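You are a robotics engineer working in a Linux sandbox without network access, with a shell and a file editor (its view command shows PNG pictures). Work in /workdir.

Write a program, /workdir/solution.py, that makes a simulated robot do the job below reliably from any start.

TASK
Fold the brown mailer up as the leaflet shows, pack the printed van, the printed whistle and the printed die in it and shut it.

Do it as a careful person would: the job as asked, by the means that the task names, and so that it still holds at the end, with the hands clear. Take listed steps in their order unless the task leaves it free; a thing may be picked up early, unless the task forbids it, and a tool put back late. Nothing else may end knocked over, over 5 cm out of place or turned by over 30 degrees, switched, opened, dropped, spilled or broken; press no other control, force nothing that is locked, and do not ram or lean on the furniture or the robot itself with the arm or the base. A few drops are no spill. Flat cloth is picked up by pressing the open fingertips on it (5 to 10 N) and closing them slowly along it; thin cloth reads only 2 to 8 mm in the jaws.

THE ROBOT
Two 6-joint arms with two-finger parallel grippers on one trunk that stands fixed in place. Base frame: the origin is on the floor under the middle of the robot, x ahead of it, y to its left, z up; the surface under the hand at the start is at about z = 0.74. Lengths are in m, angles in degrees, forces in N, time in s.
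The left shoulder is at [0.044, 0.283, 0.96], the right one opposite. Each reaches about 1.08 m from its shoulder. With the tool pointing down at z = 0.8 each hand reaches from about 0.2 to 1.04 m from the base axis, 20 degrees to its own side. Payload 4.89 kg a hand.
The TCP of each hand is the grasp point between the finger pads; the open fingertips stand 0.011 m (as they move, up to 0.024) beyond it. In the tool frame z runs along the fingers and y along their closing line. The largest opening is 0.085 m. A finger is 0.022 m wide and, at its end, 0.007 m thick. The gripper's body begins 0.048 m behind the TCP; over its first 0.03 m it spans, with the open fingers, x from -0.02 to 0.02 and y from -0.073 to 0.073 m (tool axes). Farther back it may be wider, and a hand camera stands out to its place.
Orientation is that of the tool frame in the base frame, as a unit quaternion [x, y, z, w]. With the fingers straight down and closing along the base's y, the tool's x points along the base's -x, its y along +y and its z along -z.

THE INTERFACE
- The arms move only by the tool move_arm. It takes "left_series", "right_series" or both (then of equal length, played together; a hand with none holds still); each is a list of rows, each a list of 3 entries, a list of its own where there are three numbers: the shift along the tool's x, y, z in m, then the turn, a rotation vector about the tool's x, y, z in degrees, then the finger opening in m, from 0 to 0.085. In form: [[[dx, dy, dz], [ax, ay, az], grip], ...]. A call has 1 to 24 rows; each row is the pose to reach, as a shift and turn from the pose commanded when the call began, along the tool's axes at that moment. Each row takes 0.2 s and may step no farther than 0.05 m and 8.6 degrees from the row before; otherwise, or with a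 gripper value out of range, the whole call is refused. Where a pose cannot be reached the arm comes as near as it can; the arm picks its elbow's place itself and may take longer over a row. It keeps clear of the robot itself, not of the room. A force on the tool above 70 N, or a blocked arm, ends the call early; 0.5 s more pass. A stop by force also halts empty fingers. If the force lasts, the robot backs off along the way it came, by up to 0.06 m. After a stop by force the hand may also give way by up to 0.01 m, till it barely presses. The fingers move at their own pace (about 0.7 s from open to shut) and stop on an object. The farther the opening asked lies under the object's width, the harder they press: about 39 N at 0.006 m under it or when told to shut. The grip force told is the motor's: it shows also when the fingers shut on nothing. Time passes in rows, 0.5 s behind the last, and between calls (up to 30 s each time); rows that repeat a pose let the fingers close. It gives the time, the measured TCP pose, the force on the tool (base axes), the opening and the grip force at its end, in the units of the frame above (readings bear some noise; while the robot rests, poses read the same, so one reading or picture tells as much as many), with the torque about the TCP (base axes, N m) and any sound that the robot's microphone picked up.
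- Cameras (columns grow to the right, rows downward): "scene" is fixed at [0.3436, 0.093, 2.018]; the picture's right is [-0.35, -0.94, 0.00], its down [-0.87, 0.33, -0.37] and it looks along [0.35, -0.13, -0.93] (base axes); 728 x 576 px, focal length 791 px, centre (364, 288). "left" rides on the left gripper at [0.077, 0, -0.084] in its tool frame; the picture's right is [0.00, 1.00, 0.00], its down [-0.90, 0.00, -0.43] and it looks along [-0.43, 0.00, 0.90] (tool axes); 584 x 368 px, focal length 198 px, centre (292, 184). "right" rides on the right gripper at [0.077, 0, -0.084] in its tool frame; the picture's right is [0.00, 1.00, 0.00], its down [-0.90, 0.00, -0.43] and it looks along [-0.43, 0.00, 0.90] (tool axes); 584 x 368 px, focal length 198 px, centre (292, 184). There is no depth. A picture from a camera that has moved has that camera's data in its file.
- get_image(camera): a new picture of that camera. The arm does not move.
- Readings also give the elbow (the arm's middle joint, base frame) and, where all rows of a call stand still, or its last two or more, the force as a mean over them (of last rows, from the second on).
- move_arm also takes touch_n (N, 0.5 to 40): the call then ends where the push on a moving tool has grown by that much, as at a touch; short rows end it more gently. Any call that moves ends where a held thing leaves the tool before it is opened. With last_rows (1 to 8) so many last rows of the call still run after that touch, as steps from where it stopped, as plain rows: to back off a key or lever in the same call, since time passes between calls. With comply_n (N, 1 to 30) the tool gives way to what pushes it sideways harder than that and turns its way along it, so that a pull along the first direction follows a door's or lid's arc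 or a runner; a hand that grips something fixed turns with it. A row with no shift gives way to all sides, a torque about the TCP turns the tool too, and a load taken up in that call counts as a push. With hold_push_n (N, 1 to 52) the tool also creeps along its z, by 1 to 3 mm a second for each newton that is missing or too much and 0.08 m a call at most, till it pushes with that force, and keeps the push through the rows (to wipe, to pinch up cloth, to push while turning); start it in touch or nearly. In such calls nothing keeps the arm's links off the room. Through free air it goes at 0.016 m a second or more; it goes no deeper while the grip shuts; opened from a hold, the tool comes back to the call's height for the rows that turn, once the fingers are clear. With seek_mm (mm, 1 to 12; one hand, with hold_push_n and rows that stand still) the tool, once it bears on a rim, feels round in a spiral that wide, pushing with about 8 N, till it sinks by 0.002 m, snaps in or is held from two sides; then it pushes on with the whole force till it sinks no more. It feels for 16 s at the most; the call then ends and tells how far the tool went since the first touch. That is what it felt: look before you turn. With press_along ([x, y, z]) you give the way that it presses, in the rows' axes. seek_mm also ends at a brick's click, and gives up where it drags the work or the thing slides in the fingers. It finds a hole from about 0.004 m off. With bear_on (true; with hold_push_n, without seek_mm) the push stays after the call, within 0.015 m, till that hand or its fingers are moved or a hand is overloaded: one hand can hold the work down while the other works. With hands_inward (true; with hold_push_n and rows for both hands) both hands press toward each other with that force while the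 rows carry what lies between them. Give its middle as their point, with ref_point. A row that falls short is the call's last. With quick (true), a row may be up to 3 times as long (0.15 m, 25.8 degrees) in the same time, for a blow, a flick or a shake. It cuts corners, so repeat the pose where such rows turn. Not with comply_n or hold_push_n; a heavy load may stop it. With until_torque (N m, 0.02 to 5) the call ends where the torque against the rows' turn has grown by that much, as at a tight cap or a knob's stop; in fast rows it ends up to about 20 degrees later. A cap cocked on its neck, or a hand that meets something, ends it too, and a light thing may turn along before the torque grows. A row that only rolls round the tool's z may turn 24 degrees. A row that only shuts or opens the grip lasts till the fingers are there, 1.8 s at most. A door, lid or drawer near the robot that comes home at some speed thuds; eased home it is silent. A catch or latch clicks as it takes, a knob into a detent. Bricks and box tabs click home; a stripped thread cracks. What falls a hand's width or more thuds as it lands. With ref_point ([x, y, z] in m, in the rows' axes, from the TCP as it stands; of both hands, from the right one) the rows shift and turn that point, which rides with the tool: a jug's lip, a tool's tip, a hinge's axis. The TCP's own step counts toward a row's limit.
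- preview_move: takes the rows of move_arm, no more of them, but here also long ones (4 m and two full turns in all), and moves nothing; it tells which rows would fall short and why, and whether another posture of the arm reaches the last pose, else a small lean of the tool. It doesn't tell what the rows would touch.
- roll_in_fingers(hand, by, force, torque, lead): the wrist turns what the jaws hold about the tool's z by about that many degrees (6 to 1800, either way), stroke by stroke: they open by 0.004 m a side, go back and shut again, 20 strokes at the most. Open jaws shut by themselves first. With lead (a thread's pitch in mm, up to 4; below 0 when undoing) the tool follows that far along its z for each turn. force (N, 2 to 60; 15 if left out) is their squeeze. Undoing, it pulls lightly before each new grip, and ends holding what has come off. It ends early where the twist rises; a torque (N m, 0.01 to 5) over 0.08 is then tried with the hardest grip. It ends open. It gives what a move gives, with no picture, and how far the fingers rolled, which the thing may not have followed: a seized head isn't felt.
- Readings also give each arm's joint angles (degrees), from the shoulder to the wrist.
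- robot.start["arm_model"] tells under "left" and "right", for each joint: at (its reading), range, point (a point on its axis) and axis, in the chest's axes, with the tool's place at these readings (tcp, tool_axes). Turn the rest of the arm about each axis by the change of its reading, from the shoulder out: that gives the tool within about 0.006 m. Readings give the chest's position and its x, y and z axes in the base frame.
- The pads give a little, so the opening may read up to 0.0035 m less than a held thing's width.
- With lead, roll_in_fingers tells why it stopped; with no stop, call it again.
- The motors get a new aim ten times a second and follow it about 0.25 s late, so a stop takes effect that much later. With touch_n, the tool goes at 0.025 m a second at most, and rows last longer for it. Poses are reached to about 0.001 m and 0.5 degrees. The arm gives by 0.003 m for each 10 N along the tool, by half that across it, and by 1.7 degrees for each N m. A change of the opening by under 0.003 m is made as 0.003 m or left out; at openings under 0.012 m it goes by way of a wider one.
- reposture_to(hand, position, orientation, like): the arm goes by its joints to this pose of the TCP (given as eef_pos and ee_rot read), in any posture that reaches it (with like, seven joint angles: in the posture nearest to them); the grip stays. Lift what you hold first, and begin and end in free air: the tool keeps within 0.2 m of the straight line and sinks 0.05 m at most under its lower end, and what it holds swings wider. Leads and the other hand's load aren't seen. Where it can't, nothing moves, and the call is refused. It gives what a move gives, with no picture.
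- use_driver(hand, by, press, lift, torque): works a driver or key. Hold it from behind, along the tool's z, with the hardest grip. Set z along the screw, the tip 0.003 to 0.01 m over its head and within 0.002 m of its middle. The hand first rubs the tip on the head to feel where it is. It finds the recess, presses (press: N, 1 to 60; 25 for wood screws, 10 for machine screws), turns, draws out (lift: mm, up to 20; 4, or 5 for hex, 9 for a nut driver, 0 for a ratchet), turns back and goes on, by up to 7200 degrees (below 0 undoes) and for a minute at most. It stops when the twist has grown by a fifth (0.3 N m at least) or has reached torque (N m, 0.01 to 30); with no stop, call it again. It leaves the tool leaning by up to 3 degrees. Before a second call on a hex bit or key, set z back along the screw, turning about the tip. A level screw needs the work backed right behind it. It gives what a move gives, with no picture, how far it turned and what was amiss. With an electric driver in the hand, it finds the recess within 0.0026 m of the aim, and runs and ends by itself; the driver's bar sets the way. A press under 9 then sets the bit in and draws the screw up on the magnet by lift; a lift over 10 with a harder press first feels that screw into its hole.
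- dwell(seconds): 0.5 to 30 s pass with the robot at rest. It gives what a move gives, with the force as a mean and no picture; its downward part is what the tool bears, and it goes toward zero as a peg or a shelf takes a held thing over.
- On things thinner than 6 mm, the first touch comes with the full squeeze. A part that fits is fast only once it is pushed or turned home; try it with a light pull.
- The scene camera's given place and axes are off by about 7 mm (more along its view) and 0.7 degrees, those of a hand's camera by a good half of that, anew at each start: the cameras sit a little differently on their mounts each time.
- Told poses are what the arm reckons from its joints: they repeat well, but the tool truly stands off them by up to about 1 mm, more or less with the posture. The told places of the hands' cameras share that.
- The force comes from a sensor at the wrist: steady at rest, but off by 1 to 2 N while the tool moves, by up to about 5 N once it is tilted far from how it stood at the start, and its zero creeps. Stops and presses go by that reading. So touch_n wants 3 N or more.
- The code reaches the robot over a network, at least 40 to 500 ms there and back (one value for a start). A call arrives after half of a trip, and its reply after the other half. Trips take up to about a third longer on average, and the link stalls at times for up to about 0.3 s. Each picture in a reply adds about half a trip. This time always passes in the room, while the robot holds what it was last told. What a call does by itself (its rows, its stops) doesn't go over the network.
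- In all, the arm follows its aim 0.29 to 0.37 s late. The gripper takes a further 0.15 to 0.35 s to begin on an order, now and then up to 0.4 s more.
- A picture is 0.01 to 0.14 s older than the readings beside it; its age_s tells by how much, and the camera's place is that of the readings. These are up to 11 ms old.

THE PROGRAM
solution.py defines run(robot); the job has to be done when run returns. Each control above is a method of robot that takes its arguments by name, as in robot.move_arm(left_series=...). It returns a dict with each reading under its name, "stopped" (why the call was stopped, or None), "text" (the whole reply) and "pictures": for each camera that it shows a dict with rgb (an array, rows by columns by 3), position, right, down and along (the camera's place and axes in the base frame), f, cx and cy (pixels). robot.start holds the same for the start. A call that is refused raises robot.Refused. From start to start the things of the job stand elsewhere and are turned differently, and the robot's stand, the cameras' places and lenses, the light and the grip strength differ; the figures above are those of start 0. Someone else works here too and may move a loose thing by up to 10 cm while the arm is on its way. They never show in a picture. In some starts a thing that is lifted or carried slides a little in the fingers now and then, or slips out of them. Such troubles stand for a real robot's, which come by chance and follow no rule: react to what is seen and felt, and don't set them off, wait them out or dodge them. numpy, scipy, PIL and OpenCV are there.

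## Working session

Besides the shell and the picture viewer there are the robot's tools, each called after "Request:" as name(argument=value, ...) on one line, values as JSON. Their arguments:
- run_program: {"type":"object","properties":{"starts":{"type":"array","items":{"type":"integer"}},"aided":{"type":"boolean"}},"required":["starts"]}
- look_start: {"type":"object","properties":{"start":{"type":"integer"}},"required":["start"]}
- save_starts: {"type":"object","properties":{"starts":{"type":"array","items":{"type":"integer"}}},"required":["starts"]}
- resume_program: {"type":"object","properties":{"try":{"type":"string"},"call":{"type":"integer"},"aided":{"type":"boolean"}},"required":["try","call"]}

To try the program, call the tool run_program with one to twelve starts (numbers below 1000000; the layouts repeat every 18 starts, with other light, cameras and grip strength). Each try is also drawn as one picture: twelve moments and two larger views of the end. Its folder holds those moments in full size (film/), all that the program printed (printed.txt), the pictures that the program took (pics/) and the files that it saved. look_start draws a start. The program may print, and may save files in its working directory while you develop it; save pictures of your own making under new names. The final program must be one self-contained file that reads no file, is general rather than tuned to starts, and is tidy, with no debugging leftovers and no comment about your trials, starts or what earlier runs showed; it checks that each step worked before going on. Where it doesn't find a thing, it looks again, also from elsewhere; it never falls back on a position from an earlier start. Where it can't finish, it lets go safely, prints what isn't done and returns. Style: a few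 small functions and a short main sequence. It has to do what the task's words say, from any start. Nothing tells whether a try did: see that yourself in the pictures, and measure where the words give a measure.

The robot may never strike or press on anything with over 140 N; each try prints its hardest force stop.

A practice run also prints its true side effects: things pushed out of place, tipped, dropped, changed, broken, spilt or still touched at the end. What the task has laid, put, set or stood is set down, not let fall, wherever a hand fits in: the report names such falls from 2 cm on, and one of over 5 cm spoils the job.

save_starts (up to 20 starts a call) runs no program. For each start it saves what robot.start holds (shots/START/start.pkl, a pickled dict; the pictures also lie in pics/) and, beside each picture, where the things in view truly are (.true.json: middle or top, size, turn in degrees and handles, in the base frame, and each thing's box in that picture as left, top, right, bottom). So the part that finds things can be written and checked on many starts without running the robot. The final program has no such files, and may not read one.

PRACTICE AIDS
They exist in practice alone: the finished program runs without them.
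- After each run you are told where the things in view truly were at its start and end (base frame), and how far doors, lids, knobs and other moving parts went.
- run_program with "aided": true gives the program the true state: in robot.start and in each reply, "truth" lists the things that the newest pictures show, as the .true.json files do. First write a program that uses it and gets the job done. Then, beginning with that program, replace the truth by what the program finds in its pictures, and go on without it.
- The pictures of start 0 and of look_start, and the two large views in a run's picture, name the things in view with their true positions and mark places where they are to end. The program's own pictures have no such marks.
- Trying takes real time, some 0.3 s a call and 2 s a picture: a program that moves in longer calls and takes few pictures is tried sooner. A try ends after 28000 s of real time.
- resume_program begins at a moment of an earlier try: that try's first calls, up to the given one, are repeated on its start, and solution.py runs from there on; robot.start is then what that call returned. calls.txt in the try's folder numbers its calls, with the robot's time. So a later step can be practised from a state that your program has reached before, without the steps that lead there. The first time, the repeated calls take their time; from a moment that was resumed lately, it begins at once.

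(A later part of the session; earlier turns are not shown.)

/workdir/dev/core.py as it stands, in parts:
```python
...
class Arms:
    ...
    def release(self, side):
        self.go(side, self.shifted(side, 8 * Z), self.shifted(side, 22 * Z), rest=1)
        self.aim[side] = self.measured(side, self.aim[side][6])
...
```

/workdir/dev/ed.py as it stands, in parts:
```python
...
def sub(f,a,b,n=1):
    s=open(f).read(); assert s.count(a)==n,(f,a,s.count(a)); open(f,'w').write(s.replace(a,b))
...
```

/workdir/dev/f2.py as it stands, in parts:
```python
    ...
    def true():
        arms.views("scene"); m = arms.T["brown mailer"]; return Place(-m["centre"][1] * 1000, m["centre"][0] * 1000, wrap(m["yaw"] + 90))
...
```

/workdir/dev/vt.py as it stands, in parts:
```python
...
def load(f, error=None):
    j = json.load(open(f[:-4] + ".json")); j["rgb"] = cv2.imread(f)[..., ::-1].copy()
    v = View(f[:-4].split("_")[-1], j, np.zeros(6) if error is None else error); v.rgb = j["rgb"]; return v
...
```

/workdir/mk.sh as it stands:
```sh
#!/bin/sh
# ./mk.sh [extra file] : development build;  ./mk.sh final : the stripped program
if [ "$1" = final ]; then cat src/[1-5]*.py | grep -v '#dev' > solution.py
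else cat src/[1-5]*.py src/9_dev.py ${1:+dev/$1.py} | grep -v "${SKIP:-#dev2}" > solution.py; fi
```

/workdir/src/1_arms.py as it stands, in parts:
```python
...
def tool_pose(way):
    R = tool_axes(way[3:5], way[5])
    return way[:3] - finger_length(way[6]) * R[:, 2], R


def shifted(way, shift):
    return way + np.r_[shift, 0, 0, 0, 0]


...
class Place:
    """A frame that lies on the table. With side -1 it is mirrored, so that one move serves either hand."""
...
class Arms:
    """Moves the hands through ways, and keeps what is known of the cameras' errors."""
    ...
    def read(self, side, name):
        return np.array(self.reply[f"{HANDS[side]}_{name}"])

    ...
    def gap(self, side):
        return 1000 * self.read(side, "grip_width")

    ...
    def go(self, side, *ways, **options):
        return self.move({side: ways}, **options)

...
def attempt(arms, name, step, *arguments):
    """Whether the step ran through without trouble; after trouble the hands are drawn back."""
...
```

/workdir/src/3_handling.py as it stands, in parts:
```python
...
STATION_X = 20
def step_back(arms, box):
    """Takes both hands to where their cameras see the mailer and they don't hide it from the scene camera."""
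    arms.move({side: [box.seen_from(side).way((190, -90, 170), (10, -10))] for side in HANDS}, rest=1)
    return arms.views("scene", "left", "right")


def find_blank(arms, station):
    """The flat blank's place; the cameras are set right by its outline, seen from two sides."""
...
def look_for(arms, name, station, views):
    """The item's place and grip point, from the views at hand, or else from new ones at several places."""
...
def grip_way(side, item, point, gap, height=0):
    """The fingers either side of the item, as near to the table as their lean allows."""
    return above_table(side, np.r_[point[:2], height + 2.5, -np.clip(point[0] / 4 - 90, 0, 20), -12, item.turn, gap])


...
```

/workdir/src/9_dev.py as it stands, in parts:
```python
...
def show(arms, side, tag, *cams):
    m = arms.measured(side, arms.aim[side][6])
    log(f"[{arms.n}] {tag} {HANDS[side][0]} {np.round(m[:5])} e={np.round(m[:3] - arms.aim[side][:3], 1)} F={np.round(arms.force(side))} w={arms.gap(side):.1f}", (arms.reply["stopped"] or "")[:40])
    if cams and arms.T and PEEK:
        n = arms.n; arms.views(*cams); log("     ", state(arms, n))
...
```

Request:
resume_program(try="069_start97389", call=351, aided=true)

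```text
start 97389: the program ran to its end; ended at 945 s after 88 calls; force stops 0; side effects: none; picture: runs/071_start97389/film.png
truly, at the start (base frame, m): brown mailer middle [0.843, -0.021, 0.741], turned 132.0 degrees; printed van middle [0.861, -0.292, 0.75], turned -71.0 degrees; brown mailer inside top [0.84, -0.024, 0.743], turned 132.0 degrees; printed whistle middle [1.014, -0.343, 0.748], turned -83.0 degrees; printed die middle [0.835, 0.183, 0.75], turned 54.0 degrees; brown mailer tuck flap middle [0.669, -0.179, 0.741], turned to -0.0 degrees (shut 90.0, open 0.0); brown mailer left lid wing middle [0.787, -0.197, 0.741], turned to 0.0 degrees (shut 90.0, open 0.0); brown mailer lid middle [0.725, -0.128, 0.741], turned to -0.0 degrees (shut 90.0, open 0.0); brown mailer left back ear middle [0.853, -0.15, 0.741], turned to 0.0 degrees (shut 90.0, open 0.0); brown mailer right lid wing middle [0.662, -0.06, 0.741], turned to 0.0 degrees (shut 90.0, open 0.0); brown mailer right inner wall middle [0.725, 0.109, 0.741], turned to -0.0 degrees (shut 90.0, open 0.0); brown mailer back wall middle [0.783, -0.075, 0.741], turned to -0.0 degrees (shut 90.0, open 0.0); brown mailer right wall top middle [0.746, 0.086, 0.741], turned to -0.0 degrees (shut 90.0, open 0.0); brown mailer right back ear middle [0.716, 0.002, 0.741], turned to 0.0 degrees (shut 90.0, open 0.0); brown mailer right outer wall middle [0.768, 0.062, 0.741], turned to -0.0 degrees (shut 90.0, open 0.0); brown mailer left outer wall middle [0.919, -0.105, 0.741], turned to -0.0 degrees (shut 90.0, open 0.0)
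truly, at the end (base frame, m): brown mailer middle [0.655, -0.022, 0.741], turned -91.0 degrees; printed van middle [0.669, -0.045, 0.756], turned -1.0 degrees; brown mailer inside top [0.659, -0.022, 0.743], turned -91.0 degrees; printed whistle middle [0.673, 0.001, 0.754], turned 179.0 degrees; printed die middle [0.626, -0.028, 0.753], turned 88.0 degrees; brown mailer left wall top middle [0.657, 0.058, 0.799], turned to 93.0 degrees (shut 90.0, open 0.0); brown mailer right wall top middle [0.653, -0.102, 0.799], turned to 93.2 degrees (shut 90.0, open 0.0); brown mailer left lid wing middle [0.715, 0.07, 0.849], turned to 0.1 degrees (shut 90.0, open 0.0); brown mailer right lid wing middle [0.711, -0.117, 0.849], turned to 0.1 degrees (shut 90.0, open 0.0); brown mailer left outer wall middle [0.657, 0.061, 0.771], turned to 89.5 degrees (shut 90.0, open 0.0); brown mailer right outer wall middle [0.653, -0.106, 0.771], turned to 89.5 degrees (shut 90.0, open 0.0); brown mailer left inner wall middle [0.657, 0.054, 0.771], turned to 86.3 degrees (shut 90.0, open 0.0); brown mailer right inner wall middle [0.653, -0.099, 0.771], turned to 86.1 degrees (shut 90.0, open 0.0); brown mailer tuck flap middle [0.722, -0.024, 0.924], turned to -0.5 degrees (shut 90.0, open 0.0); brown mailer front wall middle [0.603, -0.021, 0.77], turned to 89.4 degrees (shut 90.0, open 0.0); brown mailer lid middle [0.713, -0.023, 0.849], turned to -6.2 degrees (shut 90.0, open 0.0)
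truly, parts that move: brown mailer tuck flap turns from 90 (shut) to 0 (open) degrees: -0 at the start, -0.8 to 10.4 on the way, -0.5 at the end; brown mailer left lid wing turns from 90 (shut) to 0 (open) degrees: 0 at the start, 0 to 0.2 on the way, 0.1 at the end; brown mailer lid turns from 90 (shut) to 0 (open) degrees: -0 at the start, -32.9 to 120.8 on the way, -6.2 at the end; brown mailer left back ear turns from 90 (shut) to 0 (open) degrees: 0 at the start, -78.8 to 164.6 on the way, 89.4 at the end; brown mailer right lid wing turns from 90 (shut) to 0 (open) degrees: 0 at the start, 0 to 0.1 on the way, 0.1 at the end; brown mailer right inner wall turns from 90 (shut) to 0 (open) degrees: -0 at the start, -0 to 110.3 on the way, 86.1 at the end; brown mailer back wall turns from 90 (shut) to 0 (open) degrees: -0 at the start, -0 to 162 on the way, 89.3 at the end; brown mailer right wall top turns from 90 (shut) to 0 (open) degrees: -0 at the start, -0 to 94.9 on the way, 93.2 at the end
```

```bash
cd /workdir; grep -v "fits\|SEEN\|  true \|inside?" runs/071_start97389/log.txt | cut -c1-220; grep -n -i "stop\|left the tool\|short" runs/071_start97389/texts.txt | cut -c1-300 | head -30; ls shots | tr '\n' ' '
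```

```text
   seen van [298. 943.   0.] -72
   over van 110 (array([299.5, 945.2,   0. ]), -72, 2.3) true 300 946 10 -71 tilt 0
   over van 45 (array([298.2, 944.7,   0. ]), -71, 2.9) true 300 946 10 -71 tilt 0
[13] gripped r [298. 945.   7.   0. -12.] e=[-0.2 -0.1 -0.4] F=[ 2. -2.  2.] w=26.0 
[14] carried r [286. 928.  49.  -0. -12.] e=[0. 0. 0.] F=[ 1. -2.  0.] w=12.4 stopped in row 5 (right hand): the held 
   seen van [319. 928.   0.] -40
   over van 110 (array([320.6, 930.8,   0. ]), -38, 4.9) true 317 930 13 -39 tilt 103
   over van 45 (array([321.7, 930.8,   0. ]), -39, 7.6) true 317 930 13 -39 tilt 103
[28] gripped r [322. 930.   7.  -0. -12.] e=[ 0.4 -0.6  0.4] F=[ 1. -1.  1.] w=17.6 
[30] carried r [ 44. 672.  24.  -0. -14.] e=[-0.3  0.1 -0.3] F=[ 2. -2.  1.] w=17.2 
[31] down r [ 43. 672.  12.  -0. -14.] e=[0. 0. 0.] F=[ 2. -1.  2.] w=17.2 stopped in row 1 (right hand): the force
   seen whistle [ 341. 1012.    0.] -84
   over whistle 110 (array([ 342.7, 1014.8,    0. ]), -86, 3.1) true 343 1014 8 -83 tilt 0
   over whistle 45 (array([ 342.6, 1015.1,    0. ]), -89, 2.6) true 343 1014 8 -83 tilt 0
[46] gripped r [ 353. 1017.    6.    0.  -12.] e=[-1.5  1.2 -0.3] F=[ 2. -1.  1.] w=23.2 
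[47] carried r [333. 991.  48.  -0. -13.] e=[0. 0. 0.] F=[ 1. -1.  1.] w=8.4 stopped in row 5 (right hand): the held 
   seen whistle [ 338. 1023.    0.] 79
   over whistle 110 (array([ 338.3, 1027.2,    0. ]), 69, 8.5) true 339 1026 11 69 tilt 90
   over whistle 45 (array([ 339.3, 1027.3,    0. ]), 70, 8.7) true 339 1026 11 69 tilt 90
[61] gripped r [ 344. 1026.   10.   -0.  -14.] e=[ 0.2 -0.1  1.6] F=[ 1. -1.  3.] w=18.4 
[63] carried r [ -0. 667.  24.  -0. -14.] e=[-0.1  0.4 -0.4] F=[ 2. -1.  1.] w=18.0 
[64] down r [ -1. 667.  14.  -0. -14.] e=[0. 0. 0.] F=[ 2. -1.  0.] w=17.2 stopped in row 1 (right hand): the force
   seen die [-247.  813.    0.] -37
   over die 110 (array([-248.1,  814. ,    0. ]), -36, 1.0) true -249 811 10 53 tilt 0
   over die 45 (array([-248.1,  814.1,    0. ]), -37, 1.3) true -249 811 10 53 tilt 0
[79] gripped l [-248.  815.    7.   -0.  -12.] e=[-0.3  0.4  0.1] F=[ 1. -0.  0.] w=20.4 
[81] carried l [ 29. 630.  24.   0.  -0.] e=[0.1 0.3 0.2] F=[0. 1. 0.] w=20.0 
[82] down l [ 29. 630.  12.   0.  -0.] e=[0. 0. 0.] F=[0. 0. 1.] w=20.0 stopped in row 1 (left hand): the force 
DONE
184:stopped in row 5 (right hand): the held thing left the tool; the commanded pose is now the measured one
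430:stopped in row 1 (right hand): the force on the tool changed by as much as was asked; the commanded pose now lies on the row's line, as far along as the tool got
656:stopped in row 5 (right hand): the held thing left the tool; the commanded pose is now the measured one
900:stopped in row 1 (right hand): the force on the tool changed by as much as was asked; the commanded pose now lies on the row's line, as far along as the tool got
1168:stopped in row 1 (left hand): the force on the tool changed by as much as was asked; the commanded pose now lies on the row's line, as far along as the tool got
0 1 10 11 12 13 14 15 16 17 2 3 4 5 6 7 8 9 
```

```bash
cd /workdir; cat dev/ed.py; sed -n 56,112p src/3_handling.py; python - <<'E'
import json,glob
for s in range(18):
    t=json.load(open(glob.glob(f'shots/{s}/pics/*scene.true.json')[0]))
    t=t if isinstance(t,list) else t.get('things',t)
    print(s,[(m['name'][8:],round(-m['centre'][1]*1000),round(m['centre'][0]*1000),round((m['yaw']+90)%180-90)) for m in t if m['name'].startswith('printed')])
E
```

```text
import re
def sub(f,a,b,n=1):
    s=open(f).read(); assert s.count(a)==n,(f,a,s.count(a)); open(f,'w').write(s.replace(a,b))
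def between(f,a,b,new):
    s=open(f).read(); i=s.index(a); j=s.index(b,i+1) if b else len(s); open(f,'w').write(s[:i]+new+s[j:])
A,V,H,F,M,D=[f'/workdir/src/{n}.py' for n in ('1_arms','2_vision','3_handling','4_folding','5_main','9_dev')]

# ---------------------------------------------------------------- the items

def grip_way(side, item, point, gap, height=0):
    """The fingers either side of the item, as near to the table as their lean allows."""
    return above_table(side, np.r_[point[:2], height + 2.5, -np.clip(point[0] / 4 - 90, 0, 20), -12, item.turn, gap])


def pick(arms, side, name, item, point):
    """Grips the item, looking again on the way down. Returns its middle as seen from the hand, or None."""
    arms.go(side, shifted(arms.aim[side], 70 * Z), grip_way(side, item, point, 52, 230))
    for height in (110, 45, 45, 45):
        arms.go(side, grip_way(side, item, point, 52, height), rest=1)
        found = find_item(arms.views(HANDS[side])[0], name)
        log("   over", name, height, found and (found[0].origin.round(1), round(found[0].turn), round(find_item.last, 1)), truth(arms, name))  #dev
        if not found:
            return None
        moved, turn = np.linalg.norm(found[1] - point), item.turn
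        item, point = found
        item = Place(*item.origin[:2], turn + wrap(item.turn - turn, 90 if name == "die" else 180))
        if height < 100 and moved < 8:
            break
    arms.go(side, grip_way(side, item, point, 52, 24))
    low = grip_way(side, item, point, 52)
    arms.go(side, low, touch_n=6)
    if arms.aim[side][2] > low[2] + 5:
        return None
    arms.go(side, grip_way(side, item, point, 33, arms.aim[side][2] - low[2]))
    arms.go(side, np.r_[arms.aim[side][:6], 9], rest=4)
    show(arms, side, "gripped")  #dev
    if arms.gap(side) > 13:
        return -item.local(point)
    arms.go(side, np.r_[arms.aim[side][:6], 33], rest=3)
    return None


def carry(arms, side, ways):
    """Carries what the hand holds through the ways and sets it down where they end, or where the hand is stopped."""
    grip, width = arms.aim[side][6], arms.gap(side)
    with suppress(Failed):
        arms.go(side, shifted(arms.aim[side], 42 * Z), *[np.r_[way[:6], grip] for way in ways], carrying=True, rest=1)
    show(arms, side, "carried")  #dev
    if arms.holds(side):
        arms.shift(side, -(arms.aim[side][2] + 2) * Z, touch_n=3, carrying=True)
        show(arms, side, "down")  #dev
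        arms.go(side, np.r_[shifted(arms.aim[side], 0.5 * Z)[:6], width + 9], rest=3)


def put(arms, name, found, route):
    """Takes the item along route(side, offset), where the offset is from the grip to the item's middle."""
    side = 1 if found[1][0] > 0 else -1
    log("   seen", name, found[0].origin.round(), round(found[0].turn))  #dev
    offset = pick(arms, side, name, *found)
    if offset is not None:
        carry(arms, side, route(side, offset))
    clear = shifted(arms.aim[side], (100 - arms.aim[side][2]) * np.array([*sin(arms.aim[side][3:5]), 1]))
    arms.go(side, clear, shifted(clear, 130 * Z))
0 [('van', 260, 736, -13), ('whistle', 212, 915, -3), ('die', -144, 1008, -16)]
1 [('van', 172, 921, 42), ('whistle', 233, 1001, -6), ('die', 72, 977, -63)]
2 [('van', 125, 825, 84), ('whistle', 259, 935, -44), ('die', -273, 1004, -19)]
3 [('van', 298, 898, 14), ('whistle', 202, 713, 84), ('die', -118, 968, -2)]
4 [('van', 177, 967, -34), ('whistle', 237, 760, -69), ('die', -209, 994, 32)]
5 [('van', 288, 800, -53), ('whistle', 233, 882, 71), ('die', -199, 967, -90)]
6 [('van', 257, 977, 63), ('whistle', 97, 993, -63), ('die', -254, 877, -30)]
7 [('van', 245, 936, -15), ('whistle', 318, 971, -46), ('die', -239, 998, -23)]
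8 [('van', 279, 975, -54), ('whistle', 291, 836, 8), ('die', -157, 933, 46)]
9 [('van', 292, 861, -71), ('whistle', 343, 1014, -83), ('die', -183, 835, 54)]
10 [('van', 307, 954, -51), ('whistle', 427, 1043, 26), ('die', -201, 1005, -7)]
11 [('van', 341, 847, 5), ('whistle', 289, 988, 32), ('die', -219, 934, 23)]
12 [('van', 213, 684, 58), ('whistle', 384, 953, -34), ('die', -281, 871, -47)]
13 [('van', 306, 1032, 6), ('whistle', 373, 873, 71), ('die', -64, 911, -81)]
14 [('van', 351, 879, 83), ('whistle', 273, 798, -64), ('die', -106, 868, -35)]
15 [('van', 295, 963, 50), ('whistle', 214, 914, -43), ('die', -136, 938, 73)]
16 [('van', 286, 700, 84), ('whistle', 274, 865, 62), ('die', -268, 890, 59)]
17 [('van', 307, 830, -44), ('whistle', 384, 956, 7), ('die', -163, 954, 6)]
```

```bash
cd /workdir; python - <<'E'
exec(open('/workdir/dev/ed.py').read())
sub(H,'''    if arms.aim[side][2] > low[2] + 5:
        return None
    arms.go(side, grip_way(side, item, point, 33, arms.aim[side][2] - low[2]))
    arms.go(side, np.r_[arms.aim[side][:6], 9], rest=4)
''','''    short = arms.aim[side][2] - low[2]
    if short > 5:
        return None
    # In a leaning hand one fingertip is higher; it reaches the item's side only with the other one on the table.
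    arms.go(side, grip_way(side, item, point, 33, short), grip_way(side, item, point, 29, short - 3), rest=1)
    show(arms, side, "sunk")  #dev
    arms.go(side, np.r_[arms.aim[side][:6], 9], rest=4)
''')
E
cat > dev/pk.py <<'E'

def run(robot):
    arms = Arms(robot)
    box, views = find_blank(arms, Place(STATION_X, 645))
    station = Place(STATION_X, 700)
    plan = [("whistle", (430, 1040), 40), ("whistle", (440, 1050), 40), ("whistle", (440, 1000), -60), ("whistle", (445, 1060), -40), ("whistle", (430, 900), 0), ("whistle", (430, 800), 0),
            ("van", (440, 1050), 40), ("van", (440, 1040), 50), ("van", (300, 1060), 40), ("van", (300, 950), 0),
            ("die", (-300, 1040), 35), ("die", (-200, 1000), 0)]
    for name, spot, turn in plan:
        found = look_for(arms, name, station, step_back(arms, station))
        def route(side, offset):
            item = Place(0, 0, arms.aim[side][5] + turn)
            return [grip_way(side, item, np.array(spot, float), 22, h) for h in (45, 20)]
        attempt(arms, name, put, name, found, route)
E
./mk.sh pk
```

```text
(no output)
```

Request:
run_program(starts=[10,28], aided=true)

```text
start 10: the program crashed; ended at 204 s after 143 calls; force stops 0; side effects: pk van is still touched; picture: runs/072_start10/film.png
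truly, at the start (base frame, m): brown mailer middle [0.74, -0.099, 0.741], turned -94.0 degrees; printed van middle [0.954, -0.307, 0.75], turned 129.0 degrees; brown mailer inside top [0.744, -0.1, 0.743], turned -94.0 degrees; printed whistle middle [1.043, -0.427, 0.748], turned 26.0 degrees; printed die middle [1.005, 0.201, 0.75], turned 173.0 degrees; brown mailer right front ear middle [0.653, -0.195, 0.741], turned to -0.0 degrees (shut 90.0, open 0.0); brown mailer right inner wall middle [0.726, -0.275, 0.741], turned to -0.0 degrees (shut 90.0, open 0.0); brown mailer right wall top middle [0.729, -0.244, 0.741], turned to -0.0 degrees (shut 90.0, open 0.0); brown mailer right outer wall middle [0.731, -0.211, 0.741], turned to -0.0 degrees (shut 90.0, open 0.0); brown mailer front wall middle [0.66, -0.093, 0.741], turned to 0.0 degrees (shut 90.0, open 0.0); brown mailer left front ear middle [0.669, 0.009, 0.741], turned to -0.0 degrees (shut 90.0, open 0.0); brown mailer right back ear middle [0.811, -0.207, 0.741], turned to 0.0 degrees (shut 90.0, open 0.0); brown mailer left inner wall middle [0.753, 0.077, 0.741], turned to -0.0 degrees (shut 90.0, open 0.0); brown mailer left wall top middle [0.751, 0.045, 0.741], turned to -0.0 degrees (shut 90.0, open 0.0); brown mailer left outer wall middle [0.748, 0.013, 0.741], turned to -0.0 degrees (shut 90.0, open 0.0); brown mailer back wall middle [0.82, -0.105, 0.741], turned to -0.0 degrees (shut 90.0, open 0.0)
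truly, at the end (base frame, m): brown mailer middle [0.74, -0.099, 0.741], turned -94.0 degrees; printed van middle [0.808, -0.063, 0.917], turned -179.0 degrees; brown mailer inside top [0.744, -0.1, 0.743], turned -94.0 degrees; printed whistle middle [0.794, -0.431, 0.748], turned 3.0 degrees; printed die middle [1.005, 0.201, 0.75], turned 173.0 degrees; nozzle middle [0.825, 0.335, 0.761], turned -90.0 degrees; nozzle holder middle [0.821, 0.335, 0.749], turned -90.0 degrees; brown mailer back wall middle [0.82, -0.105, 0.741], turned to -0.0 degrees (shut 90.0, open 0.0); brown mailer left back ear middle [0.826, -0.003, 0.741], turned to 0.0 degrees (shut 90.0, open 0.0); brown mailer left outer wall middle [0.748, 0.013, 0.741], turned to -0.0 degrees (shut 90.0, open 0.0); brown mailer lid middle [0.899, -0.111, 0.741], turned to -0.0 degrees (shut 90.0, open 0.0); brown mailer left lid wing middle [0.906, -0.018, 0.741], turned to 0.0 degrees (shut 90.0, open 0.0); brown mailer left wall top middle [0.751, 0.045, 0.741], turned to -0.0 degrees (shut 90.0, open 0.0); silicone sock middle [0.765, 0.47, 0.757], turned 0.0 degrees; brown mailer right back ear middle [0.811, -0.207, 0.741], turned to 0.0 degrees (shut 90.0, open 0.0); brown mailer front wall middle [0.66, -0.093, 0.741], turned to 0.0 degrees (shut 90.0, open 0.0)
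truly, parts that move: brown mailer right front ear turns from 90 (shut) to 0 (open) degrees: -0 at the start, -0 to -0 on the way, -0 at the end; brown mailer right inner wall turns from 90 (shut) to 0 (open) degrees: -0 at the start, -0 to -0 on the way, -0 at the end; brown mailer right wall top turns from 90 (shut) to 0 (open) degrees: -0 at the start, -0 to -0 on the way, -0 at the end; brown mailer right outer wall turns from 90 (shut) to 0 (open) degrees: -0 at the start, -0 to -0 on the way, -0 at the end; brown mailer front wall turns from 90 (shut) to 0 (open) degrees: 0 at the start, 0 to 0 on the way, 0 at the end; brown mailer left front ear turns from 90 (shut) to 0 (open) degrees: -0 at the start, -0 to -0 on the way, -0 at the end; brown mailer right back ear turns from 90 (shut) to 0 (open) degrees: 0 at the start, 0 to 0 on the way, 0 at the end; brown mailer left inner wall turns from 90 (shut) to 0 (open) degrees: -0 at the start, -0 to -0 on the way, -0 at the end
Traceback (most recent call last):
  File "solution.py", line 1121, in run
    found = look_for(arms, name, station, step_back(arms, station))
  File "solution.py", line 531, in look_for
    raise Failed(f"the {name} was not found")
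<run_path>.Failed: the van was not found

start 28: the program crashed; ended at 264 s after 168 calls; force stops 0; side effects: pk van was dropped, not set down; printed van was let fall 22 cm into its place; picture: runs/072_start28/film.png
truly, at the start (base frame, m): brown mailer middle [0.74, -0.099, 0.741], turned -94.0 degrees; printed van middle [0.954, -0.307, 0.75], turned 129.0 degrees; brown mailer inside top [0.744, -0.1, 0.743], turned -94.0 degrees; printed whistle middle [1.043, -0.427, 0.748], turned 26.0 degrees; printed die middle [1.005, 0.201, 0.75], turned 173.0 degrees; brown mailer right inner wall middle [0.726, -0.275, 0.741], turned to -0.0 degrees (shut 90.0, open 0.0); brown mailer left front ear middle [0.669, 0.009, 0.741], turned to -0.0 degrees (shut 90.0, open 0.0); brown mailer right wall top middle [0.729, -0.244, 0.741], turned to -0.0 degrees (shut 90.0, open 0.0); brown mailer right front ear middle [0.653, -0.195, 0.741], turned to -0.0 degrees (shut 90.0, open 0.0); brown mailer right outer wall middle [0.731, -0.211, 0.741], turned to -0.0 degrees (shut 90.0, open 0.0); brown mailer left inner wall middle [0.753, 0.077, 0.741], turned to -0.0 degrees (shut 90.0, open 0.0); brown mailer left wall top middle [0.751, 0.045, 0.741], turned to -0.0 degrees (shut 90.0, open 0.0); brown mailer left outer wall middle [0.748, 0.013, 0.741], turned to -0.0 degrees (shut 90.0, open 0.0); brown mailer right back ear middle [0.811, -0.207, 0.741], turned to 0.0 degrees (shut 90.0, open 0.0); brown mailer front wall middle [0.66, -0.093, 0.741], turned to 0.0 degrees (shut 90.0, open 0.0); brown mailer left back ear middle [0.826, -0.003, 0.741], turned to 0.0 degrees (shut 90.0, open 0.0)
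truly, at the end (base frame, m): brown mailer middle [0.74, -0.099, 0.741], turned -94.0 degrees; printed van middle [0.808, -0.567, 0.75], turned -172.0 degrees; brown mailer inside top [0.744, -0.1, 0.743], turned -94.0 degrees; printed whistle middle [0.789, -0.431, 0.748], turned 12.0 degrees; printed die middle [1.005, 0.201, 0.75], turned 173.0 degrees; nozzle middle [0.825, 0.335, 0.761], turned -90.0 degrees; nozzle holder middle [0.821, 0.335, 0.749], turned -90.0 degrees; brown mailer back wall middle [0.82, -0.105, 0.741], turned to -0.0 degrees (shut 90.0, open 0.0); brown mailer left back ear middle [0.826, -0.003, 0.741], turned to 0.0 degrees (shut 90.0, open 0.0); brown mailer left outer wall middle [0.748, 0.013, 0.741], turned to -0.0 degrees (shut 90.0, open 0.0); brown mailer lid middle [0.899, -0.111, 0.741], turned to -0.0 degrees (shut 90.0, open 0.0); brown mailer left lid wing middle [0.906, -0.018, 0.741], turned to 0.0 degrees (shut 90.0, open 0.0); brown mailer left wall top middle [0.751, 0.045, 0.741], turned to -0.0 degrees (shut 90.0, open 0.0); silicone sock middle [0.765, 0.47, 0.757], turned 0.0 degrees; brown mailer right back ear middle [0.811, -0.207, 0.741], turned to 0.0 degrees (shut 90.0, open 0.0); brown mailer front wall middle [0.66, -0.093, 0.741], turned to 0.0 degrees (shut 90.0, open 0.0)
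truly, parts that move: brown mailer right inner wall turns from 90 (shut) to 0 (open) degrees: -0 at the start, -0 to -0 on the way, -0 at the end; brown mailer left front ear turns from 90 (shut) to 0 (open) degrees: -0 at the start, -0 to -0 on the way, -0 at the end; brown mailer right wall top turns from 90 (shut) to 0 (open) degrees: -0 at the start, -0 to -0 on the way, -0 at the end; brown mailer right front ear turns from 90 (shut) to 0 (open) degrees: -0 at the start, -0 to -0 on the way, -0 at the end; brown mailer right outer wall turns from 90 (shut) to 0 (open) degrees: -0 at the start, -0 to -0 on the way, -0 at the end; brown mailer left inner wall turns from 90 (shut) to 0 (open) degrees: -0 at the start, -0 to -0 on the way, -0 at the end; brown mailer left wall top turns from 90 (shut) to 0 (open) degrees: -0 at the start, -0 to -0 on the way, -0 at the end; brown mailer left outer wall turns from 90 (shut) to 0 (open) degrees: -0 at the start, -0 to -0 on the way, -0 at the end
Traceback (most recent call last):
  File "solution.py", line 1121, in run
    found = look_for(arms, name, station, step_back(arms, station))
  File "solution.py", line 531, in look_for
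    raise Failed(f"the {name} was not found")
<run_path>.Failed: the van was not found
```

```bash
cd /workdir; for s in 10 28; do echo == $s; grep -v "fits\|SEEN\|  true \|inside?\|seen\| 110 " runs/072_start$s/log.txt | cut -c1-170; done
```

```text
== 10
   over whistle 45 (array([ 424.3, 1037.3,    0. ]), 6, 1.8) true 427 1043 8 26 tilt 0
[16] sunk r [ 423. 1048.    9.  -16.  -19.] e=[0.  0.1 1.1] F=[-1. -1.  2.] w=29.2 
[17] gripped r [ 423. 1049.    8.  -16.  -19.] e=[0.1 0.2 0.3] F=[-1. -1.  1.] w=23.1 
[18] carried r [ 430. 1040.   29.  -18.  -18.] e=[-0.1  0.3 -0.1] F=[-2. -1.  0.] w=22.9 
[19] down r [ 430. 1040.   14.  -18.  -18.] e=[0. 0. 0.] F=[-1. -0.  2.] w=22.9 stopped in row 1 (right hand): the force
   over whistle 45 (array([ 435.5, 1033.8,    0. ]), 43, 1.9) true 435 1040 8 62 tilt 0
[33] sunk r [ 427. 1042.    8.  -17.  -18.] e=[-0.4 -0.4  1.3] F=[-1. -1.  3.] w=28.8 
[34] gripped r [ 427. 1042.    8.  -17.  -18.] e=[-0.2 -0.4  0.4] F=[-1. -1.  3.] w=24.8 
[35] carried r [ 439. 1050.   31.  -20.  -21.] e=[-0.6 -0.2 -0.3] F=[-2. -1.  0.] w=23.5 
[36] down r [ 440. 1050.   13.  -20.  -21.] e=[0. 0. 0.] F=[-1. -1.  1.] w=23.5 stopped in row 1 (right hand): the force
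   over whistle 45 (array([ 449.6, 1046.6,    0. ]), 81, 1.1) true 446 1051 8 -78 tilt 0
[50] sunk r [ 438. 1049.   10.  -19.  -19.] e=[0.1 0.5 1.1] F=[-1. -2.  3.] w=28.8 
[51] gripped r [ 438. 1049.    9.  -19.  -19.] e=[0.1 0.6 0.3] F=[-1. -0.  3.] w=23.9 
[52] carried r [ 440. 1000.   29.  -20.  -12.] e=[-0.1  0.5  0. ] F=[-1. -1.  1.] w=23.9 
[53] down r [ 440. 1001.   18.  -20.  -12.] e=[0. 0. 0.] F=[-1. -1.  0.] w=23.1 stopped in row 1 (right hand): the force
   over whistle 45 (array([447.7, 990.3,   0. ]), 20, 1.2) true 449 996 8 39 tilt 0
[67] sunk r [ 444. 1001.    9.  -20.  -12.] e=[-0.  -0.6  1.1] F=[-2. -1.  2.] w=28.3 
[68] gripped r [ 444. 1001.    8.  -20.  -12.] e=[ 0.1 -0.6  0.9] F=[-2. -1.  1.] w=24.4 
[69] carried r [ 445. 1059.   31.  -20.  -22.] e=[ 0.5 -1.   0.4] F=[-1. -1.  0.] w=23.9 
[70] down r [ 445. 1059.    9.  -20.  -22.] e=[0. 0. 0.] F=[-2. -1.  1.] w=22.5 stopped in row 1 (right hand): the force
   over whistle 45 (array([ 440.5, 1045.5,    0. ]), -20, 1.1) true 445 1050 8 0 tilt 0
[84] sunk r [ 444. 1055.    9.  -20.  -20.] e=[ 0.  -0.3  0.9] F=[-1. -2.  2.] w=28.8 
[85] gripped r [ 444. 1055.    8.  -20.  -20.] e=[ 0.1 -0.2  0.3] F=[-1. -1.  0.] w=22.5 
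[86] carried r [429. 900.  29. -17. -12.] e=[-0.7 -0.1 -0.2] F=[-1. -1.  1.] w=22.5 
[87] down r [430. 900.  10. -17. -12.] e=[0. 0. 0.] F=[-1. -1.  1.] w=22.5 stopped in row 1 (right hand): the force
   over whistle 45 (array([428.3, 891. ,   0. ]), -17, 1.5) true 433 896 8 2 tilt 0
[101] sunk r [432. 902.   8. -18. -12.] e=[ 0.  -0.2  0.9] F=[-1. -1.  2.] w=28.8 
[102] gripped r [432. 902.   7. -18. -12.] e=[ 0.2 -0.2  0.4] F=[-2. -0.  1.] w=23.1 
[103] carried r [430. 800.  29. -18. -12.] e=[-0.3 -0.3  0.3] F=[-1. -1.  0.] w=23.1 
[104] down r [430. 800.   7. -18. -12.] e=[0. 0. 0.] F=[-1. -0.  1.] w=23.1 stopped in row 1 (right hand): the force
   over van 45 (array([306.8, 953.6,   0. ]), -50, 2.2) true 307 954 10 -51 tilt 0
[118] sunk r [307. 954.   5.   0. -12.] e=[0.2 0.  0.9] F=[-0.  0.  0.] w=29.2 
[119] gripped r [307. 954.   5.   0. -12.] e=[-0.2  0.3  1.4] F=[-0. -0.  2.] w=23.5 
[120] carried r [ 441. 1049.   32.  -20.  -20.] e=[ 0.7 -0.9  0.8] F=[-2. -1.  0.] w=23.1 
[121] down r [ 441. 1049.   12.  -20.  -20.] e=[0. 0. 0.] F=[-2. -1.  0.] w=22.5 stopped in row 1 (right hand): the force
== 28
   over whistle 45 (array([ 425.5, 1041.6,    0. ]), 21, 2.6) true 427 1043 8 26 tilt 0
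[16] sunk r [ 421. 1053.   10.  -15.  -20.] e=[-0.1 -0.1  1. ] F=[-0.  0.  2.] w=29.3 
[17] gripped r [ 421. 1053.    9.  -15.  -20.] e=[0.  0.  0.6] F=[-0. -0.  2.] w=23.5 
[18] carried r [ 430. 1040.   30.  -18.  -18.] e=[-0.4 -0.1  0.3] F=[-0. -0.  1.] w=23.5 
[19] down r [ 430. 1040.   12.  -18.  -18.] e=[0. 0. 0.] F=[-1. -0.  2.] w=23.5 stopped in row 1 (right hand): the force
   over whistle 45 (array([ 435.2, 1031. ,    0. ]), 40, 2.0) true 438 1035 8 60 tilt 0
[33] sunk r [ 428. 1040.    8.  -17.  -17.] e=[ 0.3 -0.2  0.9] F=[-0.  0.  3.] w=29.3 
[34] gripped r [ 428. 1040.    8.  -17.  -17.] e=[ 0.2 -0.3  0.3] F=[-0. -0.  1.] w=24.9 
[35] carried r [ 441. 1050.   31.  -20.  -21.] e=[0.5 0.1 0.1] F=[-1. -0.  1.] w=24.9 
[36] down r [ 441. 1050.   11.  -20.  -21.] e=[0. 0. 0.] F=[-0. -0.  2.] w=24.9 stopped in row 1 (right hand): the force
   over whistle 45 (array([ 452.5, 1053.7,    0. ]), -81, 0.5) true 449 1051 8 -80 tilt 0
[50] sunk r [ 440. 1051.    9.  -20.  -19.] e=[-0.4 -0.4  0.7] F=[-1. -0.  3.] w=29.7 
[51] gripped r [ 440. 1051.    9.  -20.  -19.] e=[-0.3 -0.6  0.3] F=[-0. -0.  3.] w=23.5 
[52] carried r [ 440. 1000.   29.  -20.  -12.] e=[-0.1  0.  -0.1] F=[-0. -0.  1.] w=23.1 
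[53] down r [ 440. 1000.   22.  -20.  -12.] e=[0. 0. 0.] F=[-1. -0.  1.] w=22.9 stopped in row 1 (right hand): the force
   over whistle 45 (array([ 454.1, 1000.9,    0. ]), 21, 1.6) true 458 1004 8 42 tilt 0
[68] sunk r [ 450. 1012.    8.  -20.  -12.] e=[-0.3 -0.3  0.8] F=[-1. -1.  2.] w=29.3 
[69] gripped r [ 450. 1012.    8.  -20.  -12.] e=[-0.1 -0.2  0.6] F=[-1. -1.  2.] w=24.4 
[70] carried r [ 444. 1060.   31.  -20.  -22.] e=[-0.6 -0.3  0.3] F=[-1. -1.  1.] w=24.0 
[71] down r [ 444. 1060.   24.  -20.  -22.] e=[0. 0. 0.] F=[-1.  0.  1.] w=23.5 stopped in row 1 (right hand): the force
   over whistle 45 (array([ 456.1, 1050.7,    0. ]), -11, 1.1) true 462 1052 8 9 tilt 0
[85] sunk r [ 458. 1060.   10.  -20.  -22.] e=[-0.  -0.3  0.8] F=[-1. -0.  2.] w=28.8 
[86] gripped r [ 458. 1061.    9.  -20.  -22.] e=[ 0.2 -0.1  0.2] F=[-1.  0.  1.] w=22.9 
[87] carried r [431. 899.  30. -18. -12.] e=[ 1.2 -0.9  0.7] F=[-1. -0.  1.] w=22.9 
[88] down r [431. 900.  11. -18. -12.] e=[0. 0. 0.] F=[-0.  0.  2.] w=22.9 stopped in row 1 (right hand): the force
   over whistle 45 (array([432.8, 892. ,   0. ]), 5, 2.6) true 435 893 8 12 tilt 0
[102] sunk r [432. 904.   8. -18. -12.] e=[-0.  -0.4  0.5] F=[-0. -1.  3.] w=28.8 
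[103] gripped r [432. 904.   8. -18. -12.] e=[-0.2 -0.5  0.2] F=[-1. -1.  2.] w=24.0 
[104] carried r [429. 800.  29. -17. -12.] e=[-0.6 -0.2 -0.3] F=[-1. -0.  2.] w=23.5 
[105] down r [429. 800.   8. -17. -12.] e=[0. 0. 0.] F=[-1. -0.  2.] w=23.5 stopped in row 1 (right hand): the force
   over van 45 (array([307.5, 956.3,   0. ]), -51, 3.9) true 307 954 10 -51 tilt 0
[119] sunk r [308. 955.   4.  -0. -12.] e=[ 0.4 -1.2  0.3] F=[ 0. -1.  3.] w=29.3 
[120] gripped r [308. 956.   4.  -0. -12.] e=[ 0.1 -0.8  0.4] F=[-0.  0.  3.] w=22.9 
[121] carried r [ 440. 1049.   30.  -20.  -20.] e=[ 0.1 -0.6 -0.9] F=[-1. -0.  1.] w=22.9 
[122] down r [ 440. 1049.   12.  -20.  -20.] e=[0. 0. 0.] F=[-1. -0.  2.] w=22.9 stopped in row 1 (right hand): the force
    145 ['heard: thud']
```

```bash
cd /workdir; python - <<'E'
exec(open('/workdir/dev/ed.py').read())
sub(H,'''def carry(arms, side, ways):
    """Carries what the hand holds through the ways and sets it down where they end, or where the hand is stopped."""
    grip, width = arms.aim[side][6], arms.gap(side)
''','''def release(arms, side, width):
    """Opens the fingers; wider where they slant, as the item could tip and jam between them."""
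    slant = abs(tool_pose(arms.aim[side])[1][2, 1])
    arms.go(side, np.r_[shifted(arms.aim[side], (0.5 + 12 * slant) * Z)[:6], width + 10 + 50 * slant], rest=3)


def carry(arms, side, ways):
    """Carries what the hand holds through the ways and sets it down where they end, or where the hand is stopped."""
    grip, width = arms.aim[side][6], arms.gap(side)
''')
sub(H,'''        arms.go(side, np.r_[shifted(arms.aim[side], 0.5 * Z)[:6], width + 9], rest=3)
''','''        release(arms, side, width)
        show(arms, side, "released")  #dev
''')
sub(H,'''    arms.go(side, np.r_[arms.aim[side][:6], 33], rest=3)
    return None
''','''    release(arms, side, 23)
    return None
''')
E
cat > dev/pk.py <<'E'

def run(robot):
    arms = Arms(robot)
    box, views = find_blank(arms, Place(STATION_X, 645))
    station = Place(STATION_X, 700)
    plan = [("whistle", (430, 800), 0),
            ("van", (440, 1050), 40), ("van", (440, 1040), 50), ("van", (300, 1060), 40), ("van", (400, 950), 0), ("van", (420, 1040), -45), ("van", (430, 1000), -45), ("van", (330, 1000), 80), ("van", (330, 1050), 0),
            ("die", (-300, 1040), 35), ("die", (-200, 1050), 20), ("die", (-200, 1000), 0)]
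    for name, spot, turn in plan:
        found = look_for(arms, name, station, step_back(arms, station))
        def route(side, offset):
            item = Place(0, 0, arms.aim[side][5] + turn)
            return [grip_way(side, item, np.array(spot, float), 22, h) for h in (45, 20)]
        attempt(arms, name, put, name, found, route)
E
./mk.sh pk
```

```text
(no output)
```

Request:
run_program(starts=[10,28], aided=true)

```text
start 10: the program crashed; ended at 68 s after 58 calls; force stops 0; side effects: pk van is still touched; picture: runs/073_start10/film.png
truly, at the start (base frame, m): brown mailer middle [0.74, -0.099, 0.741], turned -94.0 degrees; printed van middle [0.954, -0.307, 0.75], turned 129.0 degrees; brown mailer inside top [0.744, -0.1, 0.743], turned -94.0 degrees; printed whistle middle [1.043, -0.427, 0.748], turned 26.0 degrees; printed die middle [1.005, 0.201, 0.75], turned 173.0 degrees; brown mailer right front ear middle [0.653, -0.195, 0.741], turned to -0.0 degrees (shut 90.0, open 0.0); brown mailer right inner wall middle [0.726, -0.275, 0.741], turned to -0.0 degrees (shut 90.0, open 0.0); brown mailer right wall top middle [0.729, -0.244, 0.741], turned to -0.0 degrees (shut 90.0, open 0.0); brown mailer right outer wall middle [0.731, -0.211, 0.741], turned to -0.0 degrees (shut 90.0, open 0.0); brown mailer front wall middle [0.66, -0.093, 0.741], turned to 0.0 degrees (shut 90.0, open 0.0); brown mailer left front ear middle [0.669, 0.009, 0.741], turned to -0.0 degrees (shut 90.0, open 0.0); brown mailer right back ear middle [0.811, -0.207, 0.741], turned to 0.0 degrees (shut 90.0, open 0.0); brown mailer left inner wall middle [0.753, 0.077, 0.741], turned to -0.0 degrees (shut 90.0, open 0.0); brown mailer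 left wall top middle [0.751, 0.045, 0.741], turned to -0.0 degrees (shut 90.0, open 0.0); brown mailer left outer wall middle [0.748, 0.013, 0.741], turned to -0.0 degrees (shut 90.0, open 0.0); brown mailer back wall middle [0.82, -0.105, 0.741], turned to -0.0 degrees (shut 90.0, open 0.0)
truly, at the end (base frame, m): brown mailer middle [0.74, -0.099, 0.741], turned -94.0 degrees; printed van middle [0.809, -0.062, 0.916], turned -180.0 degrees; brown mailer inside top [0.744, -0.1, 0.743], turned -94.0 degrees; printed whistle middle [0.795, -0.434, 0.748], turned 28.0 degrees; printed die middle [1.005, 0.201, 0.75], turned 173.0 degrees; nozzle middle [0.825, 0.335, 0.761], turned -90.0 degrees; nozzle holder middle [0.821, 0.335, 0.749], turned -90.0 degrees; brown mailer back wall middle [0.82, -0.105, 0.741], turned to -0.0 degrees (shut 90.0, open 0.0); brown mailer left back ear middle [0.826, -0.003, 0.741], turned to 0.0 degrees (shut 90.0, open 0.0); brown mailer left outer wall middle [0.748, 0.013, 0.741], turned to -0.0 degrees (shut 90.0, open 0.0); brown mailer lid middle [0.899, -0.111, 0.741], turned to -0.0 degrees (shut 90.0, open 0.0); brown mailer left lid wing middle [0.906, -0.018, 0.741], turned to 0.0 degrees (shut 90.0, open 0.0); brown mailer left wall top middle [0.751, 0.045, 0.741], turned to -0.0 degrees (shut 90.0, open 0.0); silicone sock middle [0.765, 0.47, 0.757], turned 0.0 degrees; brown mailer right back ear middle [0.811, -0.207, 0.741], turned to 0.0 degrees (shut 90.0, open 0.0); brown mailer front wall middle [0.66, -0.093, 0.741], turned to 0.0 degrees (shut 90.0, open 0.0)
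truly, parts that move: brown mailer right front ear turns from 90 (shut) to 0 (open) degrees: -0 at the start, -0 to -0 on the way, -0 at the end; brown mailer right inner wall turns from 90 (shut) to 0 (open) degrees: -0 at the start, -0 to -0 on the way, -0 at the end; brown mailer right wall top turns from 90 (shut) to 0 (open) degrees: -0 at the start, -0 to -0 on the way, -0 at the end; brown mailer right outer wall turns from 90 (shut) to 0 (open) degrees: -0 at the start, -0 to -0 on the way, -0 at the end; brown mailer front wall turns from 90 (shut) to 0 (open) degrees: 0 at the start, 0 to 0 on the way, 0 at the end; brown mailer left front ear turns from 90 (shut) to 0 (open) degrees: -0 at the start, -0 to -0 on the way, -0 at the end; brown mailer right back ear turns from 90 (shut) to 0 (open) degrees: 0 at the start, 0 to 0 on the way, 0 at the end; brown mailer left inner wall turns from 90 (shut) to 0 (open) degrees: -0 at the start, -0 to -0 on the way, -0 at the end
Traceback (most recent call last):
  File "solution.py", line 1128, in run
    found = look_for(arms, name, station, step_back(arms, station))
  File "solution.py", line 531, in look_for
    raise Failed(f"the {name} was not found")
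<run_path>.Failed: the van was not found

start 28: the program ran to its end; ended at 354 s after 202 calls; force stops 0; side effects: printed whistle was let fall 4 cm into its place; picture: runs/073_start28/film.png
truly, at the start (base frame, m): brown mailer middle [0.74, -0.099, 0.741], turned -94.0 degrees; printed van middle [0.954, -0.307, 0.75], turned 129.0 degrees; brown mailer inside top [0.744, -0.1, 0.743], turned -94.0 degrees; printed whistle middle [1.043, -0.427, 0.748], turned 26.0 degrees; printed die middle [1.005, 0.201, 0.75], turned 173.0 degrees; brown mailer right inner wall middle [0.726, -0.275, 0.741], turned to -0.0 degrees (shut 90.0, open 0.0); brown mailer left front ear middle [0.669, 0.009, 0.741], turned to -0.0 degrees (shut 90.0, open 0.0); brown mailer right wall top middle [0.729, -0.244, 0.741], turned to -0.0 degrees (shut 90.0, open 0.0); brown mailer right front ear middle [0.653, -0.195, 0.741], turned to -0.0 degrees (shut 90.0, open 0.0); brown mailer right outer wall middle [0.731, -0.211, 0.741], turned to -0.0 degrees (shut 90.0, open 0.0); brown mailer left inner wall middle [0.753, 0.077, 0.741], turned to -0.0 degrees (shut 90.0, open 0.0); brown mailer left wall top middle [0.751, 0.045, 0.741], turned to -0.0 degrees (shut 90.0, open 0.0); brown mailer left outer wall middle [0.748, 0.013, 0.741], turned to -0.0 degrees (shut 90.0, open 0.0); brown mailer right back ear middle [0.811, -0.207, 0.741], turned to 0.0 degrees (shut 90.0, open 0.0); brown mailer front wall middle [0.66, -0.093, 0.741], turned to 0.0 degrees (shut 90.0, open 0.0); brown mailer left back ear middle [0.826, -0.003, 0.741], turned to 0.0 degrees (shut 90.0, open 0.0)
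truly, at the end (base frame, m): brown mailer middle [0.74, -0.099, 0.741], turned -94.0 degrees; brown mailer inside top [0.744, -0.1, 0.743], turned -94.0 degrees; printed whistle middle [0.979, -0.434, 0.748], turned -21.0 degrees; printed die middle [1.0, 0.202, 0.75], turned -141.0 degrees; brown mailer right front ear middle [0.653, -0.195, 0.741], turned to -0.0 degrees (shut 90.0, open 0.0); brown mailer right outer wall middle [0.731, -0.211, 0.741], turned to -0.0 degrees (shut 90.0, open 0.0); brown mailer right wall top middle [0.729, -0.244, 0.741], turned to -0.0 degrees (shut 90.0, open 0.0); brown mailer front wall middle [0.66, -0.093, 0.741], turned to 0.0 degrees (shut 90.0, open 0.0); brown mailer right inner wall middle [0.726, -0.275, 0.741], turned to -0.0 degrees (shut 90.0, open 0.0); brown mailer right back ear middle [0.811, -0.207, 0.741], turned to 0.0 degrees (shut 90.0, open 0.0); brown mailer left front ear middle [0.669, 0.009, 0.741], turned to -0.0 degrees (shut 90.0, open 0.0); nozzle middle [0.825, 0.335, 0.761], turned -90.0 degrees; brown mailer back wall middle [0.82, -0.105, 0.741], turned to -0.0 degrees (shut 90.0, open 0.0); nozzle holder middle [0.821, 0.335, 0.749], turned -90.0 degrees; leaflet middle [1.186, 0.006, 0.873], turned -99.0 degrees; brown mailer left outer wall middle [0.748, 0.013, 0.741], turned to -0.0 degrees (shut 90.0, open 0.0)
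truly, parts that move: brown mailer right inner wall turns from 90 (shut) to 0 (open) degrees: -0 at the start, -0 to -0 on the way, -0 at the end; brown mailer left front ear turns from 90 (shut) to 0 (open) degrees: -0 at the start, -0 to -0 on the way, -0 at the end; brown mailer right wall top turns from 90 (shut) to 0 (open) degrees: -0 at the start, -0 to -0 on the way, -0 at the end; brown mailer right front ear turns from 90 (shut) to 0 (open) degrees: -0 at the start, -0 to -0 on the way, -0 at the end; brown mailer right outer wall turns from 90 (shut) to 0 (open) degrees: -0 at the start, -0 to -0 on the way, -0 at the end; brown mailer left inner wall turns from 90 (shut) to 0 (open) degrees: -0 at the start, -0 to -0 on the way, -0 at the end; brown mailer left wall top turns from 90 (shut) to 0 (open) degrees: -0 at the start, -0 to -0 on the way, -0 at the end; brown mailer left outer wall turns from 90 (shut) to 0 (open) degrees: -0 at the start, -0 to -0 on the way, -0 at the end
```

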